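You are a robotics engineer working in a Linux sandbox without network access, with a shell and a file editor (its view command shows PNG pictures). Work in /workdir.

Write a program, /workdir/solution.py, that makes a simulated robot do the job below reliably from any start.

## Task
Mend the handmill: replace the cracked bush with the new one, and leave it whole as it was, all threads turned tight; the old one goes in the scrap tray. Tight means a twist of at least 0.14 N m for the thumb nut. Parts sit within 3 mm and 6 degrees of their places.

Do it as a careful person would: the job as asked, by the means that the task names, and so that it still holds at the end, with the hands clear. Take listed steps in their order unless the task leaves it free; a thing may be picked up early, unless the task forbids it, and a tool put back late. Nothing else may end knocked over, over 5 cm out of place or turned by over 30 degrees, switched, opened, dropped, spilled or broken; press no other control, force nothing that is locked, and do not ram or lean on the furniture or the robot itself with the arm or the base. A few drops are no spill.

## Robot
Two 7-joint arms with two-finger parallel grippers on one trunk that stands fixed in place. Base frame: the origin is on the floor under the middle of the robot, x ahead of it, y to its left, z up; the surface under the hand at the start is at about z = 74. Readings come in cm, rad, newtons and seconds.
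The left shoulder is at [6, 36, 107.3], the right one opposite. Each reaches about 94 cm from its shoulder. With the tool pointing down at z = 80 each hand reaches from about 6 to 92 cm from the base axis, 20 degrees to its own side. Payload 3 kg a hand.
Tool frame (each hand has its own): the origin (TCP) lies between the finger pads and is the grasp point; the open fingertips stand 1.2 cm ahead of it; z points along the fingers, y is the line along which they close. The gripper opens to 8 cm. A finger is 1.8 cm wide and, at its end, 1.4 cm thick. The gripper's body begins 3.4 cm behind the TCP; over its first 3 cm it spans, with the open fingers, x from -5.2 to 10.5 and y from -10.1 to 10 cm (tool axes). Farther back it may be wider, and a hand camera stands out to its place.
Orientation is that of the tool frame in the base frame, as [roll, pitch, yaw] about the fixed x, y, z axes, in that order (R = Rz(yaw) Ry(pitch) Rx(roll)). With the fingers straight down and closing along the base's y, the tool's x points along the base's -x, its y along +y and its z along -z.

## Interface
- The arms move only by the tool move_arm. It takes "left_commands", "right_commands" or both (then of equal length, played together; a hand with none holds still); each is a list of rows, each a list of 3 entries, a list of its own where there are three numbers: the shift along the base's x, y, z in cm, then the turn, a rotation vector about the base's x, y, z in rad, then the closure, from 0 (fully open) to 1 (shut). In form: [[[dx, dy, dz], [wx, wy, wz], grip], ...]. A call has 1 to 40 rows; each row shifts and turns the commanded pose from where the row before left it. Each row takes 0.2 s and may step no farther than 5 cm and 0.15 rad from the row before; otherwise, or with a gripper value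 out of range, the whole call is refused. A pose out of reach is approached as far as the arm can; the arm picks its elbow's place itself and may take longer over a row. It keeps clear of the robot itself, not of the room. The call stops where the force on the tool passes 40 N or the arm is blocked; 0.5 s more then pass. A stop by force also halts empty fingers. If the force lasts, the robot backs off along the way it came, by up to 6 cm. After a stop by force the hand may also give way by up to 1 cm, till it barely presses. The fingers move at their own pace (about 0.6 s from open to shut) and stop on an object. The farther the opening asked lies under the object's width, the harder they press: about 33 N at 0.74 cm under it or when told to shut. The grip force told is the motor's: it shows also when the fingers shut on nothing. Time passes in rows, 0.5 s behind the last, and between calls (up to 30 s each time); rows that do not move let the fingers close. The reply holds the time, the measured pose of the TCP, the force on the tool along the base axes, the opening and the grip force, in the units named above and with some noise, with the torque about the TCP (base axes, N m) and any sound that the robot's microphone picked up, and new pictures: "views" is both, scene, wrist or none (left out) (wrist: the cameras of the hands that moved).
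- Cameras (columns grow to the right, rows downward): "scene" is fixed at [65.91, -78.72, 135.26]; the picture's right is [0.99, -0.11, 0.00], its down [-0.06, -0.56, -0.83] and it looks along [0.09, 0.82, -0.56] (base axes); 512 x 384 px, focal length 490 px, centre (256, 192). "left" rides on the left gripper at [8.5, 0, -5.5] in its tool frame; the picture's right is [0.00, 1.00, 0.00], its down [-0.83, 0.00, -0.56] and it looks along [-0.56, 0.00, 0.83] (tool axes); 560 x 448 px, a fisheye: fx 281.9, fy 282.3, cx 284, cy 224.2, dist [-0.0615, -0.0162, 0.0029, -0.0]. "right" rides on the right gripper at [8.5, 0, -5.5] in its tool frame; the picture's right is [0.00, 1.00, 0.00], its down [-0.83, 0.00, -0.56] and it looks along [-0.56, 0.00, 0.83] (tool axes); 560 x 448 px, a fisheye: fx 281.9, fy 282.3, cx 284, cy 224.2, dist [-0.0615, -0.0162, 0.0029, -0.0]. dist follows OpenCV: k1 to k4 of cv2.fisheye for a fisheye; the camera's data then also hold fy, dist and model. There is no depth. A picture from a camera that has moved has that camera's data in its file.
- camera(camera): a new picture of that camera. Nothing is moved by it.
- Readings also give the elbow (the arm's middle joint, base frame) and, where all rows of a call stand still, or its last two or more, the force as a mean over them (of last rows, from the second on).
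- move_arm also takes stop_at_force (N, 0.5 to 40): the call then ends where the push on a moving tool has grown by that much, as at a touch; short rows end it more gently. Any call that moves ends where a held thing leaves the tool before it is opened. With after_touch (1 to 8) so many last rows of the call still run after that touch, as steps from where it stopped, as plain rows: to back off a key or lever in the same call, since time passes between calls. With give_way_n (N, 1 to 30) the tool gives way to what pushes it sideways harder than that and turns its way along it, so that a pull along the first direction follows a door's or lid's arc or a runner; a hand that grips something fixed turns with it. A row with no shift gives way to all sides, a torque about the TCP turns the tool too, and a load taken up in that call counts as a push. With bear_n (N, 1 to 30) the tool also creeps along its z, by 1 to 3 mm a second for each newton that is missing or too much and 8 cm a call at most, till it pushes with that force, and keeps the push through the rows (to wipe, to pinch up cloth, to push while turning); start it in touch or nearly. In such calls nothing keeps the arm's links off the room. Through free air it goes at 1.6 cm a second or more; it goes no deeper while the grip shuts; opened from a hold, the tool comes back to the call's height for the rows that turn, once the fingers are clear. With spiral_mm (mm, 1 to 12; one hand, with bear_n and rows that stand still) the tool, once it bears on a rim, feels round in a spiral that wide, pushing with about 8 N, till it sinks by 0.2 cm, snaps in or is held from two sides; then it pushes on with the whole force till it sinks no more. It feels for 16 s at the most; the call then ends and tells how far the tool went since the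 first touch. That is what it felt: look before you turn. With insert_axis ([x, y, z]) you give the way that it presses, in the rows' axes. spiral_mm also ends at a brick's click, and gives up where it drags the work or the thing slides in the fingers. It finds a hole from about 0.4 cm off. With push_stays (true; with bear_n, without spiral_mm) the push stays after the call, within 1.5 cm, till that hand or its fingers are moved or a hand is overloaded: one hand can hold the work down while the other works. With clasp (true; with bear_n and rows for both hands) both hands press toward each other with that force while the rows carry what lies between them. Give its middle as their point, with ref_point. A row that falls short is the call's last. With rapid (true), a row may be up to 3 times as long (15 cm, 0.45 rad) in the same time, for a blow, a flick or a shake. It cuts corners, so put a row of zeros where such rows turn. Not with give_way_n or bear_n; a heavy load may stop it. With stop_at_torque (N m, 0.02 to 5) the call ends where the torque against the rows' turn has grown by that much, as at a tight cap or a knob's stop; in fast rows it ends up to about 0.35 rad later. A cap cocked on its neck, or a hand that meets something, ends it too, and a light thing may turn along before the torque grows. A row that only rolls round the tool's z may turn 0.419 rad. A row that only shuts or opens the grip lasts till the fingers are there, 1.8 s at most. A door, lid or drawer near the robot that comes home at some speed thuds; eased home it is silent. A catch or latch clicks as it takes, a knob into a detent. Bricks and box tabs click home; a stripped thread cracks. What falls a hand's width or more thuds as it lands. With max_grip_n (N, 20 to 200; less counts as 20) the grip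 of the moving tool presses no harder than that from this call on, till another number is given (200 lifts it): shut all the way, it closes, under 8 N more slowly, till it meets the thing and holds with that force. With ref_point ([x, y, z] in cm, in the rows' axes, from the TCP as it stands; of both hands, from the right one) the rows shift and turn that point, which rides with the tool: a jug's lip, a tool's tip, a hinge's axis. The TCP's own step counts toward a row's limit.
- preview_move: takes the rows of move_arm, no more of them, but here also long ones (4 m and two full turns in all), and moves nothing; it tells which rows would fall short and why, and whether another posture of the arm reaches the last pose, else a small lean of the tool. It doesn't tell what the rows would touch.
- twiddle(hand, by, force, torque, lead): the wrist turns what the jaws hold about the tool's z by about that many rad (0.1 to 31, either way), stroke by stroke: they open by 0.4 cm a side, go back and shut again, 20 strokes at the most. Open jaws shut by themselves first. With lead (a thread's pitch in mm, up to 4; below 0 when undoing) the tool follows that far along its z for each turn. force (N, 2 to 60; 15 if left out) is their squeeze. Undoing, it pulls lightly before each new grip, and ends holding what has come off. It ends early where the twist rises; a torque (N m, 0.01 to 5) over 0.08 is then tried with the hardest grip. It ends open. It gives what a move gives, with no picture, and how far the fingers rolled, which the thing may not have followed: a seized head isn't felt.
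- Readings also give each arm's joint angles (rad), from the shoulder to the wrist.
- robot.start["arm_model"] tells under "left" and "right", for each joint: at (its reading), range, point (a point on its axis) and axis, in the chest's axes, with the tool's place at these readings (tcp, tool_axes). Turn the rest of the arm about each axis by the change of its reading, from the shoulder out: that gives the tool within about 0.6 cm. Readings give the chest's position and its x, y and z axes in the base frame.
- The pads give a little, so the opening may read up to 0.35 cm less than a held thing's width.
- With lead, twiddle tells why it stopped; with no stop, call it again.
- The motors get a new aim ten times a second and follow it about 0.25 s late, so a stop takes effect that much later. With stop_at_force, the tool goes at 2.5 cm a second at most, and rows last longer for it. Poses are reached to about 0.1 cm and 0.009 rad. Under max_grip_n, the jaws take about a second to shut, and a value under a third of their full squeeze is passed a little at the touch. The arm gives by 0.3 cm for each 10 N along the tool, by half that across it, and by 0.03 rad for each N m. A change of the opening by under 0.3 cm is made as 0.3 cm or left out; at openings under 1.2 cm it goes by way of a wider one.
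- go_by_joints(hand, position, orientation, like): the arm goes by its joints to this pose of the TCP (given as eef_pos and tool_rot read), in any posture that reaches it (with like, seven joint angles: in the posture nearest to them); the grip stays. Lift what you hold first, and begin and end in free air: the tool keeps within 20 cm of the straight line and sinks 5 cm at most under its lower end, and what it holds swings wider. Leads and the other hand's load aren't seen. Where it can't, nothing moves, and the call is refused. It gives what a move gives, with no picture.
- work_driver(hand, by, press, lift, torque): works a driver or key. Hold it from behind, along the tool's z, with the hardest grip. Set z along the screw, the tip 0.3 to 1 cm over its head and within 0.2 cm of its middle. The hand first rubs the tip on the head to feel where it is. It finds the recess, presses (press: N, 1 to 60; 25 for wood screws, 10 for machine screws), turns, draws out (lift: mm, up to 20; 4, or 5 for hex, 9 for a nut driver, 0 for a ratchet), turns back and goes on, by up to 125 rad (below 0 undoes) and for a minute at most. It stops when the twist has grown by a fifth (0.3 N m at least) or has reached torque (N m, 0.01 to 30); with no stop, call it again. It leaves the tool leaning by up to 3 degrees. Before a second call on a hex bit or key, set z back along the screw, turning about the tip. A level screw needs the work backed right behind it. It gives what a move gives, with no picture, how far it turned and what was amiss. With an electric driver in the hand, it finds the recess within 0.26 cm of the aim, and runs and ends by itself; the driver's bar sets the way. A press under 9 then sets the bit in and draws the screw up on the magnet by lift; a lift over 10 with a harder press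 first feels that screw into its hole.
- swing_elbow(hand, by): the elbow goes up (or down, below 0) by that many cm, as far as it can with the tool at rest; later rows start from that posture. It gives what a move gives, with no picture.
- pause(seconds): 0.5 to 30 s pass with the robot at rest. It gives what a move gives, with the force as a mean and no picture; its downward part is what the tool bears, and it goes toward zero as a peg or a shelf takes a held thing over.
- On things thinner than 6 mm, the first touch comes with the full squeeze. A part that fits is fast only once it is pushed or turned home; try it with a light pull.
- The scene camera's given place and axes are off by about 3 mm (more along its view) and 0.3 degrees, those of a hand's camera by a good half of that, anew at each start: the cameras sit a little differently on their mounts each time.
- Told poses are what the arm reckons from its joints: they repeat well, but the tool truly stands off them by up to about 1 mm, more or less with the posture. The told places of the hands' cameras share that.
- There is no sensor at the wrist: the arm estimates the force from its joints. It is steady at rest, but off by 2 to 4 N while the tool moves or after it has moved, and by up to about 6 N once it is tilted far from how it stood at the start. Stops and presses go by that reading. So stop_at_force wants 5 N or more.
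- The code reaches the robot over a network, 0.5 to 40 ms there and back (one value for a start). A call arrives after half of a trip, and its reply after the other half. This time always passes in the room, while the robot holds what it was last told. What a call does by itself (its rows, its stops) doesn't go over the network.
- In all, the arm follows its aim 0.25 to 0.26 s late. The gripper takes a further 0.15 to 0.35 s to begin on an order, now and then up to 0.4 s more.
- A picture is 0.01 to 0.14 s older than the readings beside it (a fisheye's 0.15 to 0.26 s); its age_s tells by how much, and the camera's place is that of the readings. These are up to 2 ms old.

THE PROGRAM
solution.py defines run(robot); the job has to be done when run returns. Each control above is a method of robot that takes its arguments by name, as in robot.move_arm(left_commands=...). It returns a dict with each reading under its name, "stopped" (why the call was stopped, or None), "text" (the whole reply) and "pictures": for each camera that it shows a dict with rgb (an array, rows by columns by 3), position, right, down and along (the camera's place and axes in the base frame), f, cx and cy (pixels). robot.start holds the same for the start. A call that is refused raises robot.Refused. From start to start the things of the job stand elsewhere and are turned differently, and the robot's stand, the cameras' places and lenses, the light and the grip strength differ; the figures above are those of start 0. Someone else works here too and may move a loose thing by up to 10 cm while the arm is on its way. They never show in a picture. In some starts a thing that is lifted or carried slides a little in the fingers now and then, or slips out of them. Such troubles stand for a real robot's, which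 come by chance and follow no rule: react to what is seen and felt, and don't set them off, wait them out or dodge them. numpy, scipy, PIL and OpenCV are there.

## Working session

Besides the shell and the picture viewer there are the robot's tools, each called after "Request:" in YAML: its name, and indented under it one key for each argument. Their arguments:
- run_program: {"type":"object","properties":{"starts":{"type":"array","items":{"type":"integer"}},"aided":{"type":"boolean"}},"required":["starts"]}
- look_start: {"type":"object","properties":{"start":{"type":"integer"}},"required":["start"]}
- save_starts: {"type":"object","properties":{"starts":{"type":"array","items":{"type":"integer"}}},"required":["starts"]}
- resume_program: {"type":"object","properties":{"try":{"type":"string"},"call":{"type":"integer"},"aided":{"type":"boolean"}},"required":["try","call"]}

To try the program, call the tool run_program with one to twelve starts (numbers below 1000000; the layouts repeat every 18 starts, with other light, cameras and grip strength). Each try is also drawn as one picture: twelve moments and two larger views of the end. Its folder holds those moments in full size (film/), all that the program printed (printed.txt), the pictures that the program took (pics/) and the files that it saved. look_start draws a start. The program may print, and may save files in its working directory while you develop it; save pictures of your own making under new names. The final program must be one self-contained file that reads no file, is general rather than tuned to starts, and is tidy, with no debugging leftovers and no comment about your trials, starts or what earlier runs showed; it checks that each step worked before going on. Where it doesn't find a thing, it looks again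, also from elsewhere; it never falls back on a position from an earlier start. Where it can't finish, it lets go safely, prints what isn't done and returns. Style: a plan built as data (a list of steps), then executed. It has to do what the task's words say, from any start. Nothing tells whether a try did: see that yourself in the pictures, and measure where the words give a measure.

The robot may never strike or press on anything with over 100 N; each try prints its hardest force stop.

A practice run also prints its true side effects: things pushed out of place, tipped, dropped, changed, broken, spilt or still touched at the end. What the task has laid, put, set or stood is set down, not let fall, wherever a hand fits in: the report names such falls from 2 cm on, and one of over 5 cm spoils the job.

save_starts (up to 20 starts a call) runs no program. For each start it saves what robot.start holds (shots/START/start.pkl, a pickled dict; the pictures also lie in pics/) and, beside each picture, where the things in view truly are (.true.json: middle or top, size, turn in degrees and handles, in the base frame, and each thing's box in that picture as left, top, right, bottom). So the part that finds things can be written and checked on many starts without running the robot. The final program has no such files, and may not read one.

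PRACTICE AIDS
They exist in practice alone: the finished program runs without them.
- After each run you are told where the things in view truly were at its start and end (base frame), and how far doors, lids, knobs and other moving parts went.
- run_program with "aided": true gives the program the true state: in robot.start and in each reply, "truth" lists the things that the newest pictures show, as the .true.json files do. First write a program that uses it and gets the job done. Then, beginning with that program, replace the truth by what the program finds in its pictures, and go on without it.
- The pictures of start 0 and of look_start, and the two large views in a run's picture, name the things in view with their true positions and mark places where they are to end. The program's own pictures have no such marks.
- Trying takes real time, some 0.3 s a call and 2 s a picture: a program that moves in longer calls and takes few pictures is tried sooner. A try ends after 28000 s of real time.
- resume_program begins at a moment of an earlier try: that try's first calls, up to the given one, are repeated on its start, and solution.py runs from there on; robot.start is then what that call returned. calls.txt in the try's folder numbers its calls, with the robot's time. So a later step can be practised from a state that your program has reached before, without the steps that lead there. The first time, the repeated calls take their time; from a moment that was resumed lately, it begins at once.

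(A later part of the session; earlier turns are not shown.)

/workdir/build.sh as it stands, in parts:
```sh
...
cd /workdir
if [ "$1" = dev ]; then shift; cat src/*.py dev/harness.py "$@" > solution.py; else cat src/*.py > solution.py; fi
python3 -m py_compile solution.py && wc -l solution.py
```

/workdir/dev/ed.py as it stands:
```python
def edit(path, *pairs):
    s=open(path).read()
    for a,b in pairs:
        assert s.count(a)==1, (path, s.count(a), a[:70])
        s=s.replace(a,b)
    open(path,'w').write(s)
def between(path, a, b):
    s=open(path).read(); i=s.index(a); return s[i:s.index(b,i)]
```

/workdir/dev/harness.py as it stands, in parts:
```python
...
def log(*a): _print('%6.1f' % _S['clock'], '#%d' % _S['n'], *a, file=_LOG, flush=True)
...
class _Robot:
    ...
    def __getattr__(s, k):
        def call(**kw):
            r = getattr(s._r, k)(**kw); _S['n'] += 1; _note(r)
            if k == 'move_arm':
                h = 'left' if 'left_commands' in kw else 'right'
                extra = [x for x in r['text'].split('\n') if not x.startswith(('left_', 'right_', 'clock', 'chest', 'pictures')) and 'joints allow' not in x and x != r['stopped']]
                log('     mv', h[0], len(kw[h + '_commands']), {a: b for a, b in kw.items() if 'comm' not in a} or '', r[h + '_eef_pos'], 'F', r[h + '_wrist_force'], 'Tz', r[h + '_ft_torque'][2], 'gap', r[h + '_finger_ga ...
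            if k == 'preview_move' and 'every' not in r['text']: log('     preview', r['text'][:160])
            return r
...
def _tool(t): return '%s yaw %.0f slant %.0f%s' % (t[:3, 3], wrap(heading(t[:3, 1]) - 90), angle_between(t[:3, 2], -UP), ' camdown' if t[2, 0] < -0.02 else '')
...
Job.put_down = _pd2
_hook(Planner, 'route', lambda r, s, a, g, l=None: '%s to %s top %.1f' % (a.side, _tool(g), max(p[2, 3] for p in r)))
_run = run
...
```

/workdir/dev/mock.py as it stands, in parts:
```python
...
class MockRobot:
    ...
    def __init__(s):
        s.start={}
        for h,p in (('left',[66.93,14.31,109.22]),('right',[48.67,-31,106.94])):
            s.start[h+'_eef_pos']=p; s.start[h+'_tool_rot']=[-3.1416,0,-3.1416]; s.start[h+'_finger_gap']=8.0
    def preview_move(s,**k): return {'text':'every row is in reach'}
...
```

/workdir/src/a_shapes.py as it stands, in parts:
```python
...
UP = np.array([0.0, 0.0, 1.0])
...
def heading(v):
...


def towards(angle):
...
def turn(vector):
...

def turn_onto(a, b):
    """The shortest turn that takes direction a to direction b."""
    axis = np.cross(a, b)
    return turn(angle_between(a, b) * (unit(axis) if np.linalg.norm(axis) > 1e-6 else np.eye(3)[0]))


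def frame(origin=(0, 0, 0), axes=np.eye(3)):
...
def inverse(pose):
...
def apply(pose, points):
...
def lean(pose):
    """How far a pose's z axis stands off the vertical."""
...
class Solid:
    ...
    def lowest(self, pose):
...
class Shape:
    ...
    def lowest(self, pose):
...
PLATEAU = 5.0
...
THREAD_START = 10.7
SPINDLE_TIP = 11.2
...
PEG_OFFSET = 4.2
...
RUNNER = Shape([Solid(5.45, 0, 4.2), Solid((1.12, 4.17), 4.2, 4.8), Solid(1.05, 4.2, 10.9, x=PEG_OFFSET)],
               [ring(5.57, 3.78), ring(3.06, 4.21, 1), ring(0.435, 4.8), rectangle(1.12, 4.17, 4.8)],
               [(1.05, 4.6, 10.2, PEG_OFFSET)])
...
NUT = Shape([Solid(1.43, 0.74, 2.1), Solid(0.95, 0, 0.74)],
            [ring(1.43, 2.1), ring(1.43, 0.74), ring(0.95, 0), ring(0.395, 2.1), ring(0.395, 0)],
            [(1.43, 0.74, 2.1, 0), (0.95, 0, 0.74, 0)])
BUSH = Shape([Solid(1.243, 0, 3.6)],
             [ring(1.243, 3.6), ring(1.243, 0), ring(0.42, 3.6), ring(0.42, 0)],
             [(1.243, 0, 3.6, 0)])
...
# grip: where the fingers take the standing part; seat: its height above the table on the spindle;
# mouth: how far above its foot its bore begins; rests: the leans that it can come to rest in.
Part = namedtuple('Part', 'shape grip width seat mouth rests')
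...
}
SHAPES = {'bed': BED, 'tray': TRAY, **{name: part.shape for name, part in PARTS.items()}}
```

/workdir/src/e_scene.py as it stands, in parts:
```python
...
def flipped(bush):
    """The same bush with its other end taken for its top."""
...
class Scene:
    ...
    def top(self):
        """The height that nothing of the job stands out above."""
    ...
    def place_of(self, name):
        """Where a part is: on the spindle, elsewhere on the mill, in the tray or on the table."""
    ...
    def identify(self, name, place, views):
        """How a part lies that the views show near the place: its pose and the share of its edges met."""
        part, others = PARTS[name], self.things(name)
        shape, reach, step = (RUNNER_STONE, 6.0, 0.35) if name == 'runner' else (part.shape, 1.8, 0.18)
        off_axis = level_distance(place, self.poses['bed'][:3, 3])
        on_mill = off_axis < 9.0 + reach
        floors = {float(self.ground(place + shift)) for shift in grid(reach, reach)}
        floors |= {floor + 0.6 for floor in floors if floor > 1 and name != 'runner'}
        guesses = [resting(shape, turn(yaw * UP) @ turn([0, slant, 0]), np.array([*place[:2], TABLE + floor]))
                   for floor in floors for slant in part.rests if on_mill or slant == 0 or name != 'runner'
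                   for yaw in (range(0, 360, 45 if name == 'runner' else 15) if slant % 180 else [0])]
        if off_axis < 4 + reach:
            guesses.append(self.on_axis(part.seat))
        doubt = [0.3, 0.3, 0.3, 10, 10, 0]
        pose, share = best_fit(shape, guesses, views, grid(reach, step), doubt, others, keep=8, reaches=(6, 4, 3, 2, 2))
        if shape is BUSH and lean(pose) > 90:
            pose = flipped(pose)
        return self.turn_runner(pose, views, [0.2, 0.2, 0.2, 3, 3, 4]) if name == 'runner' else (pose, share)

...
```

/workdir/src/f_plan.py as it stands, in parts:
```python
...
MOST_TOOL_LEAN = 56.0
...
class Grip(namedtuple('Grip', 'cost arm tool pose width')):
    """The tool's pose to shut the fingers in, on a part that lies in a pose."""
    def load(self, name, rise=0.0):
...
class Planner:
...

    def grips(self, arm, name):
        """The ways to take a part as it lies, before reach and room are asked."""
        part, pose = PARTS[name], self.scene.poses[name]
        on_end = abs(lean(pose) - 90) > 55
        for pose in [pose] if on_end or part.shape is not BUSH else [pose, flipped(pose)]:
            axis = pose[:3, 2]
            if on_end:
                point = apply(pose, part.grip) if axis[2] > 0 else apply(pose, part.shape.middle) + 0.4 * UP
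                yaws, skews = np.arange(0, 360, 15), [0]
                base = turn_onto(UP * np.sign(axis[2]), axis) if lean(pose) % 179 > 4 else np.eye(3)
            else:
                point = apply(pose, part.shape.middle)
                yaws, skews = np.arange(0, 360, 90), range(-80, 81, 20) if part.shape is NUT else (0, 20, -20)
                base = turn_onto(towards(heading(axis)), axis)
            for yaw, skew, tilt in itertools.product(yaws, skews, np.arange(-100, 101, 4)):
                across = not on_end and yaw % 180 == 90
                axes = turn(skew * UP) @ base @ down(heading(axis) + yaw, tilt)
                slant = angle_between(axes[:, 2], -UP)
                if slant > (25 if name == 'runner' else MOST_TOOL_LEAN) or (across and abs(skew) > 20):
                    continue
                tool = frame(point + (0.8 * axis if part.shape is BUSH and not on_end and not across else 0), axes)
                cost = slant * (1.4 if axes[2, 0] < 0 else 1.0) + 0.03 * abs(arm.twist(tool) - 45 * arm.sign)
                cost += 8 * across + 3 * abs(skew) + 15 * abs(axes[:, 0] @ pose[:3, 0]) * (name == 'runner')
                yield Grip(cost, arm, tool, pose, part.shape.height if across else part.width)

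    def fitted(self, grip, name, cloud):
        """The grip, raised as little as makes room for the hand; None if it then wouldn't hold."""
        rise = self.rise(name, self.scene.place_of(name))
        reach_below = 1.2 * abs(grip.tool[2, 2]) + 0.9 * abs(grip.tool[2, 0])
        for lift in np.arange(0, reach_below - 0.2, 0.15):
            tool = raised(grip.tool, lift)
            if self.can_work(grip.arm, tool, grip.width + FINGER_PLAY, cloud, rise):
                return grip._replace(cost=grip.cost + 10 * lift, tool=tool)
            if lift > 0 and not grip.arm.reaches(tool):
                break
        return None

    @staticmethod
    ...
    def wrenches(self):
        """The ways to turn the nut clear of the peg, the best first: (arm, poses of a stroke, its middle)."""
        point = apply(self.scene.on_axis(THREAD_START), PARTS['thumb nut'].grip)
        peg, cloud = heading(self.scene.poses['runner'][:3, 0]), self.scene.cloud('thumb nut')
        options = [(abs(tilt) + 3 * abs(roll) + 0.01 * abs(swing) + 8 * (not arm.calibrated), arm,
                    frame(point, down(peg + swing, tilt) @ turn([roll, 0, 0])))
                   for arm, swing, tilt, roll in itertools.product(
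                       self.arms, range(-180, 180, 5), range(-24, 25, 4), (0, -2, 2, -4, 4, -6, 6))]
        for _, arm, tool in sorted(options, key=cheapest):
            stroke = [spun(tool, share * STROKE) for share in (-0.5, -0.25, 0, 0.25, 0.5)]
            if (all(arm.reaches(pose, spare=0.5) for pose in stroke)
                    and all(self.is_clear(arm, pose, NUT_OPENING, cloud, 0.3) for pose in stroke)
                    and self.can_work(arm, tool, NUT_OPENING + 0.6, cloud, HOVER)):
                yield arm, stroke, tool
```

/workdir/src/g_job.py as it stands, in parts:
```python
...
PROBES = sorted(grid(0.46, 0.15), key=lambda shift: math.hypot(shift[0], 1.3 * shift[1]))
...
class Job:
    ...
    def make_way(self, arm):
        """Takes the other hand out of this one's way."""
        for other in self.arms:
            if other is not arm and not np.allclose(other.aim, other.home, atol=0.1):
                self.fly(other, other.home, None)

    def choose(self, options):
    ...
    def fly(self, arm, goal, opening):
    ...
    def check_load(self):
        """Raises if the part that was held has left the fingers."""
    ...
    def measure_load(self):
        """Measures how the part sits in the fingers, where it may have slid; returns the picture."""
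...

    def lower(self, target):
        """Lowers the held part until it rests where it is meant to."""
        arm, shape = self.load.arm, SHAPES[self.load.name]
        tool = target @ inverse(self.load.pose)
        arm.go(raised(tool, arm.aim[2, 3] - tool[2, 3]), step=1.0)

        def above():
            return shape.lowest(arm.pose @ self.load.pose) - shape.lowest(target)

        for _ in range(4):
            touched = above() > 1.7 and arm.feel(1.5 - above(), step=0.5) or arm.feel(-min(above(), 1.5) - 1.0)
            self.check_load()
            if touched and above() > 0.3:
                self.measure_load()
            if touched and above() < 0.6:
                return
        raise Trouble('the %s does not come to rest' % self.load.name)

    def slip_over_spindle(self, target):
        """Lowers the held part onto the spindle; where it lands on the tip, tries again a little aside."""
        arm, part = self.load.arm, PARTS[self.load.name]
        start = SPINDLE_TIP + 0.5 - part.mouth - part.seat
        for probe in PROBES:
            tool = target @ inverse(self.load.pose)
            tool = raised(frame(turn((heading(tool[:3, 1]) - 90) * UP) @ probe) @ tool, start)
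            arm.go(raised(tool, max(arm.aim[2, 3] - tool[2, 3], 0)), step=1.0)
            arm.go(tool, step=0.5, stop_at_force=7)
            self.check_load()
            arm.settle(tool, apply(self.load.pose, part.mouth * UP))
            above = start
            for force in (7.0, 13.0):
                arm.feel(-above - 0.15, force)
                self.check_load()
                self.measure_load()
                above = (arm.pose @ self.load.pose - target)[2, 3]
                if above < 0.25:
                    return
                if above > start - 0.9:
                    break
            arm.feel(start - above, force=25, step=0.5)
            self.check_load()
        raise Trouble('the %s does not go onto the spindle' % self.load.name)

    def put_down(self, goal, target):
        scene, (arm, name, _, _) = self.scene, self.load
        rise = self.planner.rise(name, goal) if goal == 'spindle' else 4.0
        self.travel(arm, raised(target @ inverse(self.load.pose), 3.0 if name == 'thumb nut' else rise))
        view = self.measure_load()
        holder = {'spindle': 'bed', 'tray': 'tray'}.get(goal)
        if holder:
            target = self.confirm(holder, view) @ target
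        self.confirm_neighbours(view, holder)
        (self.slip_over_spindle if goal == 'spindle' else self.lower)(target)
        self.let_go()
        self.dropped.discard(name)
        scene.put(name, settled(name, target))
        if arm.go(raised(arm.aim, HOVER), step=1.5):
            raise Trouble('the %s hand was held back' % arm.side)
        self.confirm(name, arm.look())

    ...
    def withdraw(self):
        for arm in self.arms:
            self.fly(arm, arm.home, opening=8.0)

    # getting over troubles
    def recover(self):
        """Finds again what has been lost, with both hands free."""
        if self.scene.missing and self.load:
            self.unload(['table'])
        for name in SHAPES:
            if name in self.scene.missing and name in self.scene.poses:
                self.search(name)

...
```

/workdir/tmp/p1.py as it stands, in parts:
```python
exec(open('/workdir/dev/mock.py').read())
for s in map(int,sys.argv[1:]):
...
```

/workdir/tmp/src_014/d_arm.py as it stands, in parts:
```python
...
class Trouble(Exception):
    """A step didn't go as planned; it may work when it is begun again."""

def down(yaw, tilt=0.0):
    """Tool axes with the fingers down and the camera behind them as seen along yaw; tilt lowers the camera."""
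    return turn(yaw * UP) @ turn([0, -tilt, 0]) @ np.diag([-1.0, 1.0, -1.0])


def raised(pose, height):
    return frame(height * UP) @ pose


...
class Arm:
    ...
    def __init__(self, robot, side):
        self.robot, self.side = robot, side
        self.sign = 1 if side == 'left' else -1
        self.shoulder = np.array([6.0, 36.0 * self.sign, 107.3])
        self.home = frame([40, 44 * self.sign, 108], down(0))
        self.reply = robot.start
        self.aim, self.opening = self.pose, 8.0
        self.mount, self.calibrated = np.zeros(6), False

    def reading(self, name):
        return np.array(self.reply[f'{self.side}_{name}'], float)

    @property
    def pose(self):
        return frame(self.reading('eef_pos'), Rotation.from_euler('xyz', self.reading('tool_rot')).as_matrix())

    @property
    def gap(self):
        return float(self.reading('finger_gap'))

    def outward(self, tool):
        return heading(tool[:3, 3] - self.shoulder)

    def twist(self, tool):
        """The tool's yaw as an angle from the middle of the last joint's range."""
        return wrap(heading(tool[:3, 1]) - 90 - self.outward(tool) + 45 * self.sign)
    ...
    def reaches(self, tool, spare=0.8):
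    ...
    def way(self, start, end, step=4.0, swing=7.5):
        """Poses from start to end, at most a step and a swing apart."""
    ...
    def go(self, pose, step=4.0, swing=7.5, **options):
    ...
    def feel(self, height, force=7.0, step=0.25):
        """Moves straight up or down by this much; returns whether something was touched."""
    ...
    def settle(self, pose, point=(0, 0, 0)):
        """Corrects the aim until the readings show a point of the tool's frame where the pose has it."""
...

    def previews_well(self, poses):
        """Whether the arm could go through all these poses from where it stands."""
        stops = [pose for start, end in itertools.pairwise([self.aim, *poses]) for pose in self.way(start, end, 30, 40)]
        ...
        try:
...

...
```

```bash
cd /workdir && python3 - <<'E'
exec(open('/workdir/dev/ed.py').read())
edit('src/d_arm.py',
("        self.mount, self.calibrated = np.zeros(6), False\n",
 "        self.easy_posture = self.reading('joint angles')\n        self.mount, self.calibrated = np.zeros(6), False\n"),
("    def outward(self, tool):",
'''    @property
    def is_wound(self):
        """Whether the shoulder's joints have turned far against each other, towards their ends."""
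        return abs(self.reading('joint angles')[2]) > 1.3

    def outward(self, tool):'''),
("    def previews_well(self",
'''    def unwind(self):
        """Goes home by the joints, into an easy posture. It needs much free air."""
        try:
            self.reply = self.robot.go_by_joints(
                hand=self.side, position=self.home[:3, 3].tolist(), like=self.easy_posture.tolist(),
                orientation=Rotation.from_matrix(self.home[:3, :3]).as_euler('xyz').tolist())
        except self.robot.Refused as refusal:
            raise Trouble('a move was refused: %s' % refusal) from refusal
        self.aim = self.pose if self.reply['stopped'] else self.home

    def previews_well(self'''))
edit('src/g_job.py',
('''                self.fly(other, other.home, None)
''','''                self.go_home(other)

    def go_home(self, arm):
        try:
            self.fly(arm, arm.home, None)
        except Trouble:
            arm.go(raised(arm.aim, max(self.scene.top() + 12.0 - arm.aim[2, 3], 0.0)))
            if arm.pose[2, 3] < self.scene.top() + 8.0:
                raise
            arm.unwind()
        if arm.is_wound:
            arm.unwind()
'''),
("            self.fly(arm, arm.home, opening=8.0)\n","            self.go_home(arm)\n"),
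('''        """Finds again what has been lost, with both hands free."""
''','''        """Eases the arms, and finds again what has been lost, with both hands free."""
        for arm in self.arms:
            if arm.is_wound and not self.load:
                self.go_home(arm)
'''),
(between('src/g_job.py',"    def slip_over_spindle","    def put_down"),
'''    def slip_over_spindle(self, target):
        """Lowers the held part onto the spindle; where it lands on the tip, tries again a little aside."""
        arm, part = self.load.arm, PARTS[self.load.name]
        start, mouth = SPINDLE_TIP + 0.5 - part.mouth - part.seat, part.mouth * UP
        for probe in PROBES:
            tool = target @ inverse(self.load.pose)
            if not arm.reaches(raised(tool, start), spare=0.3):
                tool = frame(apply(target, mouth) - apply(arm.aim @ self.load.pose, mouth)) @ arm.aim
            tool = raised(frame(turn((heading(tool[:3, 1]) - 90) * UP) @ probe) @ tool, start)
            arm.go(raised(tool, max(arm.aim[2, 3] - tool[2, 3], 0)), step=1.0)
            arm.go(tool, step=0.5, stop_at_force=7)
            self.check_load()
            arm.settle(tool, apply(self.load.pose, mouth))
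            above = start
            for force in (7.0, 13.0):
                arm.feel(-above - 0.15, force)
                self.check_load()
                self.measure_load()
                above = (arm.pose @ self.load.pose - target)[2, 3]
                if above > start - 0.9:
                    break
                if self.load_above(target) < 0.25:
                    return
            arm.feel(start - above, force=25, step=0.5)
            self.check_load()
        raise Trouble('the %s does not go onto the spindle' % self.load.name)

'''.replace('''                if above > start - 0.9:
                    break
                if self.load_above(target) < 0.25:
                    return
''','''                if above < 0.25 or (above < start - 1.5 and self.load_above(target) < 0.2):
                    return
                if above > start - 0.9:
                    break
''')),
(between('src/g_job.py',"    def lower(self","    def slip_over"),
'''    def load_above(self, target):
        """How far the held part's lowest point is above where it is in the target pose."""
        shape = SHAPES[self.load.name]
        return shape.lowest(self.load.arm.pose @ self.load.pose) - shape.lowest(target)

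    def lower(self, target):
        """Lowers the held part until it rests where it is meant to."""
        arm, tool = self.load.arm, target @ inverse(self.load.pose)
        arm.go(raised(tool, arm.aim[2, 3] - tool[2, 3]), step=1.0)
        for _ in range(4):
            above = self.load_above(target)
            touched = above > 1.7 and arm.feel(1.5 - above, step=0.5) or arm.feel(-min(above, 1.5) - 1.0)
            self.check_load()
            if touched and self.load_above(target) > 0.3:
                self.measure_load()
            if touched and self.load_above(target) < 0.6:
                return
        raise Trouble('the %s does not come to rest' % self.load.name)

'''))
f='src/f_plan.py'
edit(f,
(between(f,"    def grips(self","    def fitted"),
'''    def grips(self, arm, name):
        """The ways to take a part as it lies, before reach and room are asked."""
        part, pose = PARTS[name], self.scene.poses[name]
        on_end = abs(lean(pose) - 90) > 55
        for pose in [pose] if on_end or part.shape is not BUSH else [pose, flipped(pose)]:
            axis = pose[:3, 2]
            if on_end:
                point = apply(pose, part.grip) if axis[2] > 0 else apply(pose, part.shape.middle) + 0.4 * UP
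                base = turn_onto(UP * np.sign(axis[2]), axis) if lean(pose) % 179 > 4 else np.eye(3)
                base, yaws = base @ turn(heading(pose[:3, 0]) * UP), range(0, 360, 15)
            else:
                point, yaws = apply(pose, part.shape.middle), range(0, 360, 90)
                base = turn_onto(towards(heading(axis)), axis) @ turn(heading(axis) * UP)
            for yaw, (skew, roll), tilt in itertools.product(yaws, self.askews(name, on_end), range(-100, 101, 4)):
                across = not on_end and yaw % 180 == 90
                axes = yawed(skew) @ base @ down(yaw, tilt, roll)
                slant = math.degrees(math.acos(np.clip(-axes[2, 2], -1, 1)))
                if slant > (35 if name == 'runner' else MOST_TOOL_LEAN) or (across and abs(skew) + abs(roll) > 20):
                    continue
                tool = frame(point + (0.8 * axis if part.shape is BUSH and not on_end and not across else 0), axes)
                cost = slant * (1.4 if axes[2, 0] < 0 else 1.0) + 0.03 * abs(arm.twist(tool) - 45 * arm.sign)
                cost += 8 * across + 3 * abs(skew) + 4 * abs(roll)
                if name == 'runner':
                    # Its weight turns the runner between the pads unless they close along the peg's offset.
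                    lever = abs(math.cos(math.radians(yaw)))
                    cost += 10 * lever + 150 * max(lever - 0.5, 0)
                yield Grip(cost, arm, tool, pose, part.shape.height if across else part.width)

    def askews(self, name, on_end):
        """The skews and rolls by which the fingers may stand off square to a part, which then gives way."""
        if name == 'runner' or self.scene.place_of(name) == 'spindle':
            return [(0, 0)]
        skews = [] if on_end else [20, 40, 60, 80] if name == 'thumb nut' else [20]
        return [(0, 0)] + [(side * skew, side * roll) for side in (1, -1)
                           for skew, roll in [(0, 12), (0, 24)] + [(skew, 0) for skew in skews]]

'''),
("frame(point, down(peg + swing, tilt) @ turn([roll, 0, 0])))","frame(point, down(peg + swing, tilt, roll)))"))
edit('src/d_arm.py',
(between('src/d_arm.py',"def down(","def raised"),
'''@functools.lru_cache(maxsize=20000)
def down(yaw, tilt=0.0, roll=0.0):
    """Tool axes with the fingers down and the camera behind them as seen along yaw; tilt lowers the camera."""
    return yawed(yaw) @ turn([0, -tilt, 0]) @ np.diag([-1.0, 1.0, -1.0]) @ turn([roll, 0, 0])


'''))
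edit('src/a_shapes.py',
("def turn_onto(a, b):",'''def yawed(angle):
    c, s = math.cos(math.radians(angle)), math.sin(math.radians(angle))
    return np.array([[c, -s, 0.0], [s, c, 0.0], [0.0, 0.0, 1.0]])


def turn_onto(a, b):'''))
import re,glob
for f in glob.glob('src/*.py'):
    s=open(f).read()
    t=re.sub(r"turn\(\((.*?)\) \* UP\)",lambda m:'yawed(%s)'%m.group(1) if m.group(1).count('(')==m.group(1).count(')') and 'UP' not in m.group(1) else m.group(0),s)
    t=re.sub(r"turn\((-?\w+(?:\([\w\[\]:, ]*\))?) \* UP\)",r"yawed(\1)",t)
    open(f,'w').write(t)
edit('src/e_scene.py',
('''                   for floor in floors for slant in part.rests if on_mill or slant == 0 or name != 'runner'
''','''                   for floor in floors for slant in (part.rests + part.leans if floor > 1 else part.rests)
'''),
("        on_mill = off_axis < 9.0 + reach\n",""))
edit('src/a_shapes.py',
(between('src/a_shapes.py',"# mouth: how far","SHAPES ="),
'''# mouth: how far above its foot its bore begins; rests: the leans that it can come to rest in on the
# table; leans: further ones on the uneven mill.
Part = namedtuple('Part', 'shape grip width seat mouth rests leans')
PARTS = {
    'thumb nut': Part(NUT, (0, 0, 1.55), 2.8, THREAD_START, 0.0, (0, 56, 90, 180), (30, 135)),
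    'runner': Part(RUNNER, (PEG_OFFSET, 0, 8.2), 2.1, PLATEAU, 3.6, (0,), (12, 24)),
    'cracked bush': Part(BUSH, (0, 0, 3.2), 2.4, PLATEAU, 0.0, (0, 90), (25, 50, 70)),
    'new bush': Part(BUSH, (0, 0, 3.2), 2.4, PLATEAU, 0.0, (0, 90), (25, 50, 70)),
}
'''))
edit('dev/mock.py',("s.start[h+'_finger_gap']=8.0","s.start[h+'_finger_gap']=8.0; s.start[h+'_joint angles']=[0]*7"))
edit('dev/harness.py',("            if k == 'preview_move'","            if k == 'go_by_joints': log('UNWIND', kw['hand'], r[kw['hand'] + '_joint angles'], r[kw['hand'] + '_eef_pos'], r['stopped'])\n            if k == 'preview_move'"),
("'%s to %s top %.1f' % (a.side, _tool(g), max(p[2, 3] for p in r))","'%s to %s top %.1f q %s' % (a.side, _tool(g), max(p[2, 3] for p in r), a.reading('joint angles')[:3])"))
E
grep -n "UP) @\|\* UP)" src/*.py | grep "turn(" | cut -c1-170; grep -n "yawed" src/*.py | cut -c1-150
(python3 tmp/p1.py 18 19 20 21 23 24 > tmp/o1.txt &  python3 tmp/p1.py 27 28 32 33 34 35 > tmp/o2.txt; wait); grep -h "^[0-9]\|runner\|TROU\|NO G" tmp/o1.txt tmp/o2.txt | cut -c1-170
```

```text
src/e_scene.py:21:    axes = turn_onto(axis, yawed(heading(axis)) @ turn([0, slant, 0]) @ UP) @ pose[:3, :3]
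src/a_shapes.py:46:def yawed(angle):
src/c_find.py:94:    return frame([*corners.mean(axis=0), TABLE], yawed(heading(long_side)))
src/d_arm.py:12:    return yawed(yaw) @ turn([0, -tilt, 0]) @ np.diag([-1.0, 1.0, -1.0]) @ turn([roll, 0, 0])
src/d_arm.py:20:    return frame(pose[:3, 3], yawed(angle) @ pose[:3, :3])
src/d_arm.py:91:        first, last = (yawed(-yaw) @ tool[:3, :3] for yaw, tool in zip(yaws, (start, end)))
src/d_arm.py:94:        return frame(place, yawed(yaws[0] + share * (yaws[1] - yaws[0])) @ slant)
src/e_scene.py:21:    axes = turn_onto(axis, yawed(heading(axis)) @ turn([0, slant, 0]) @ UP) @ pose[:3, :3]
src/e_scene.py:57:        return frame(self.poses['bed'][:3, 3] + height * UP, yawed(yaw))
src/e_scene.py:121:        guesses = [pose @ frame(axes=yawed(yaw)) for yaw in range(0, 360, 6)]
src/e_scene.py:148:        guesses = [resting(shape, yawed(yaw) @ turn([0, slant, 0]), np.array([*place[:2], TABLE + floor]))
src/f_plan.py:110:                base, yaws = base @ yawed(heading(pose[:3, 0])), range(0, 360, 15)
src/f_plan.py:113:                base = turn_onto(towards(heading(axis)), axis) @ yawed(heading(axis))
src/f_plan.py:116:                axes = yawed(skew) @ base @ down(yaw, tilt, roll)
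src/f_plan.py:185:                yield cost + penalty + weight * abs(swing), resting(part.shape, yawed(best + swing) @ axes, place)
src/g_job.py:310:            tool = raised(frame(yawed(heading(tool[:3, 1]) - 90) @ probe) @ tool, start)
18 bed [ 78.9 -14.7] yaw 114.0 bush [ 72.4 -31.6] tray [89.  16.6]
   runner->table right [ 77.19 -10.86  87.2 ] yaw 24 slant 0 | end [ 60. -15.] lean 0  yaw 21 slant 0 rows 12 13 top 96  t 0.5+0.4
   runner->spindle right [ 58.48 -11.09  82.2 ] yaw 21 slant 0 | end [ 78.9 -14.7] lean 0  yaw 24 slant 0 rows 10 14 top 96  t 0.5+0.2
19 bed [ 81.  -11.9] yaw 62.0 bush [ 58.2 -12.3] tray [70.2  7. ]
   runner->table right [82.97 -8.19 87.2 ] yaw -13 slant 8cd | end [ 78. -39.] lean 0  yaw -2 slant 8cd rows 14 16 top 96  t 0.5+0.5
   runner->spindle right [ 79.25 -34.99  82.2 ] yaw -2 slant 8cd | end [ 81.  -11.9] lean 0  yaw -13 slant 8cd rows 10 17 top 96  t 0.7+0.1
20 bed [ 70.1 -18.6] yaw 32.0 bush [ 88.5 -11.3] tray [67.6  9.2]
   runner->table right [ 73.66 -16.37  87.2 ] yaw -58 slant 0 | end [ 56. -41.] lean 0  yaw -6 slant 0 rows 14 16 top 96  t 0.5+0.4
   runner->spindle right [ 56.42 -36.82  82.2 ] yaw -6 slant 0 | end [ 70.1 -18.6] lean 0  yaw -58 slant 0 rows 10 16 top 96  t 0.3+0.1
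21 bed [80.  -6.7] yaw 113.0 bush [ 79.9 -29.2] tray [86.1 17.4]
   runner->table right [78.36 -2.83 87.2 ] yaw 23 slant 0 | end [60. 11.] lean 0  yaw 41 slant 0 rows 13 16 top 96  t 0.4+0.4
   runner->spindle right [57.24 14.17 82.2 ] yaw 41 slant 0 | end [80.  -6.7] lean 0  yaw 23 slant 0 rows 12 17 top 96  t 0.5+0.1
23 bed [64.3  5.1] yaw 54.0 bush [80.7  4.8] tray [78.  24.3]
   runner->table left [66.77  8.5  87.2 ] yaw -36 slant 0 | end [ 62. -15.] lean 0  yaw -42 slant 0 rows 14 14 top 96  t 0.6+0.4
   runner->spindle left [ 64.83 -11.89  82.2 ] yaw -42 slant 0 | end [64.3  5.1] lean 0  yaw -36 slant 0 rows 9 14 top 96  t 0.4+0.2
24 bed [71.3 -0.1] yaw 43.0 bush [ 74.1 -19. ] tray [68.9 23.5]
   runner->table right [74.37  2.76 87.2 ] yaw -47 slant 0 | end [48. 13.] lean 0  yaw 49 slant 0 rows 15 19 top 96  t 0.7+0.6
   runner->spindle right [44.81 15.73 82.2 ] yaw 49 slant 0 | end [71.3 -0.1] lean 0  yaw -47 slant 0 rows 12 18 top 96  t 0.4+0.2
27 bed [ 75.6 -11.3] yaw 39.0 bush [ 82.9 -28.3] tray [80.4 16.6]
   runner->table right [78.86 -8.66 87.2 ] yaw -51 slant 0 | end [60.  9.] lean 0  yaw 40 slant 0 rows 14 18 top 96  t 0.5+0.5
   runner->spindle right [57.31 12.23 82.2 ] yaw 40 slant 0 | end [ 75.6 -11.3] lean 0  yaw -51 slant 0 rows 12 18 top 96  t 0.4+0.2
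28 bed [67.8 -0.4] yaw 31.0 bush [87.4  7. ] tray [71.8 20.4]
   runner->table right [71.4   1.76 87.2 ] yaw -59 slant 0 | end [ 82. -35.] lean 0  yaw 1 slant 0 rows 16 19 top 96  t 0.6+0.5
   runner->spindle right [ 81.94 -30.8   82.2 ] yaw 1 slant 0 | end [67.8 -0.4] lean 0  yaw -59 slant 0 rows 17 19 top 96  t 0.3+0.1
32 bed [75.9 -8.8] yaw 74.0 bush [ 85.8 -30.1] tray [69.3 19.9]
   runner->table right [77.06 -4.76 87.2 ] yaw -16 slant 0 | end [56.  1.] lean 0  yaw 37 slant 0 rows 14 16 top 96  t 0.5+0.5
   runner->spindle right [53.5   4.38 82.2 ] yaw 37 slant 0 | end [75.9 -8.8] lean 0  yaw -16 slant 0 rows 11 16 top 96  t 0.4+0.2
33 bed [ 82.9 -12.2] yaw 27.0 bush [ 60.  -13.4] tray [71.8 14.1]
   runner->table right [ 86.64 -10.29  87.2 ] yaw 147 slant 24 | end [ 78. -45.] lean 0  yaw -7 slant 24 rows 26 26 top 96  t 0.4+0.8
   runner->spindle right [ 75.47 -48.35  82.2 ] yaw -7 slant 24 | end [ 82.9 -12.2] lean 0  yaw 147 slant 24 rows 14 25 top 96  t 1.3+0.2
34 bed [76.4 -4. ] yaw 76.0 bush [ 91.6 -25.6] tray [64.8 16.1]
   runner->table right [77.42  0.08 87.2 ] yaw -14 slant 4cd | end [ 72. -31.] lean 0  yaw 4 slant 4cd rows 14 17 top 96  t 0.5+0.4
   runner->spindle right [ 71.68 -26.81  82.2 ] yaw 4 slant 4cd | end [76.4 -4. ] lean 0  yaw -14 slant 4cd rows 15 17 top 96  t 0.4+0.2
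35 bed [ 68.4 -20.6] yaw 66.0 bush [ 57.4 -36.8] tray [77.5  7.8]
   runner->table right [ 70.11 -16.76  87.2 ] yaw -24 slant 0 | end [ 70. -51.] lean 0  yaw -13 slant 0 rows 14 18 top 96  t 0.5+0.4
   runner->spindle right [ 70.96 -46.91  82.2 ] yaw -13 slant 0 | end [ 68.4 -20.6] lean 0  yaw -24 slant 0 rows 11 18 top 96  t 0.3+0.1
```

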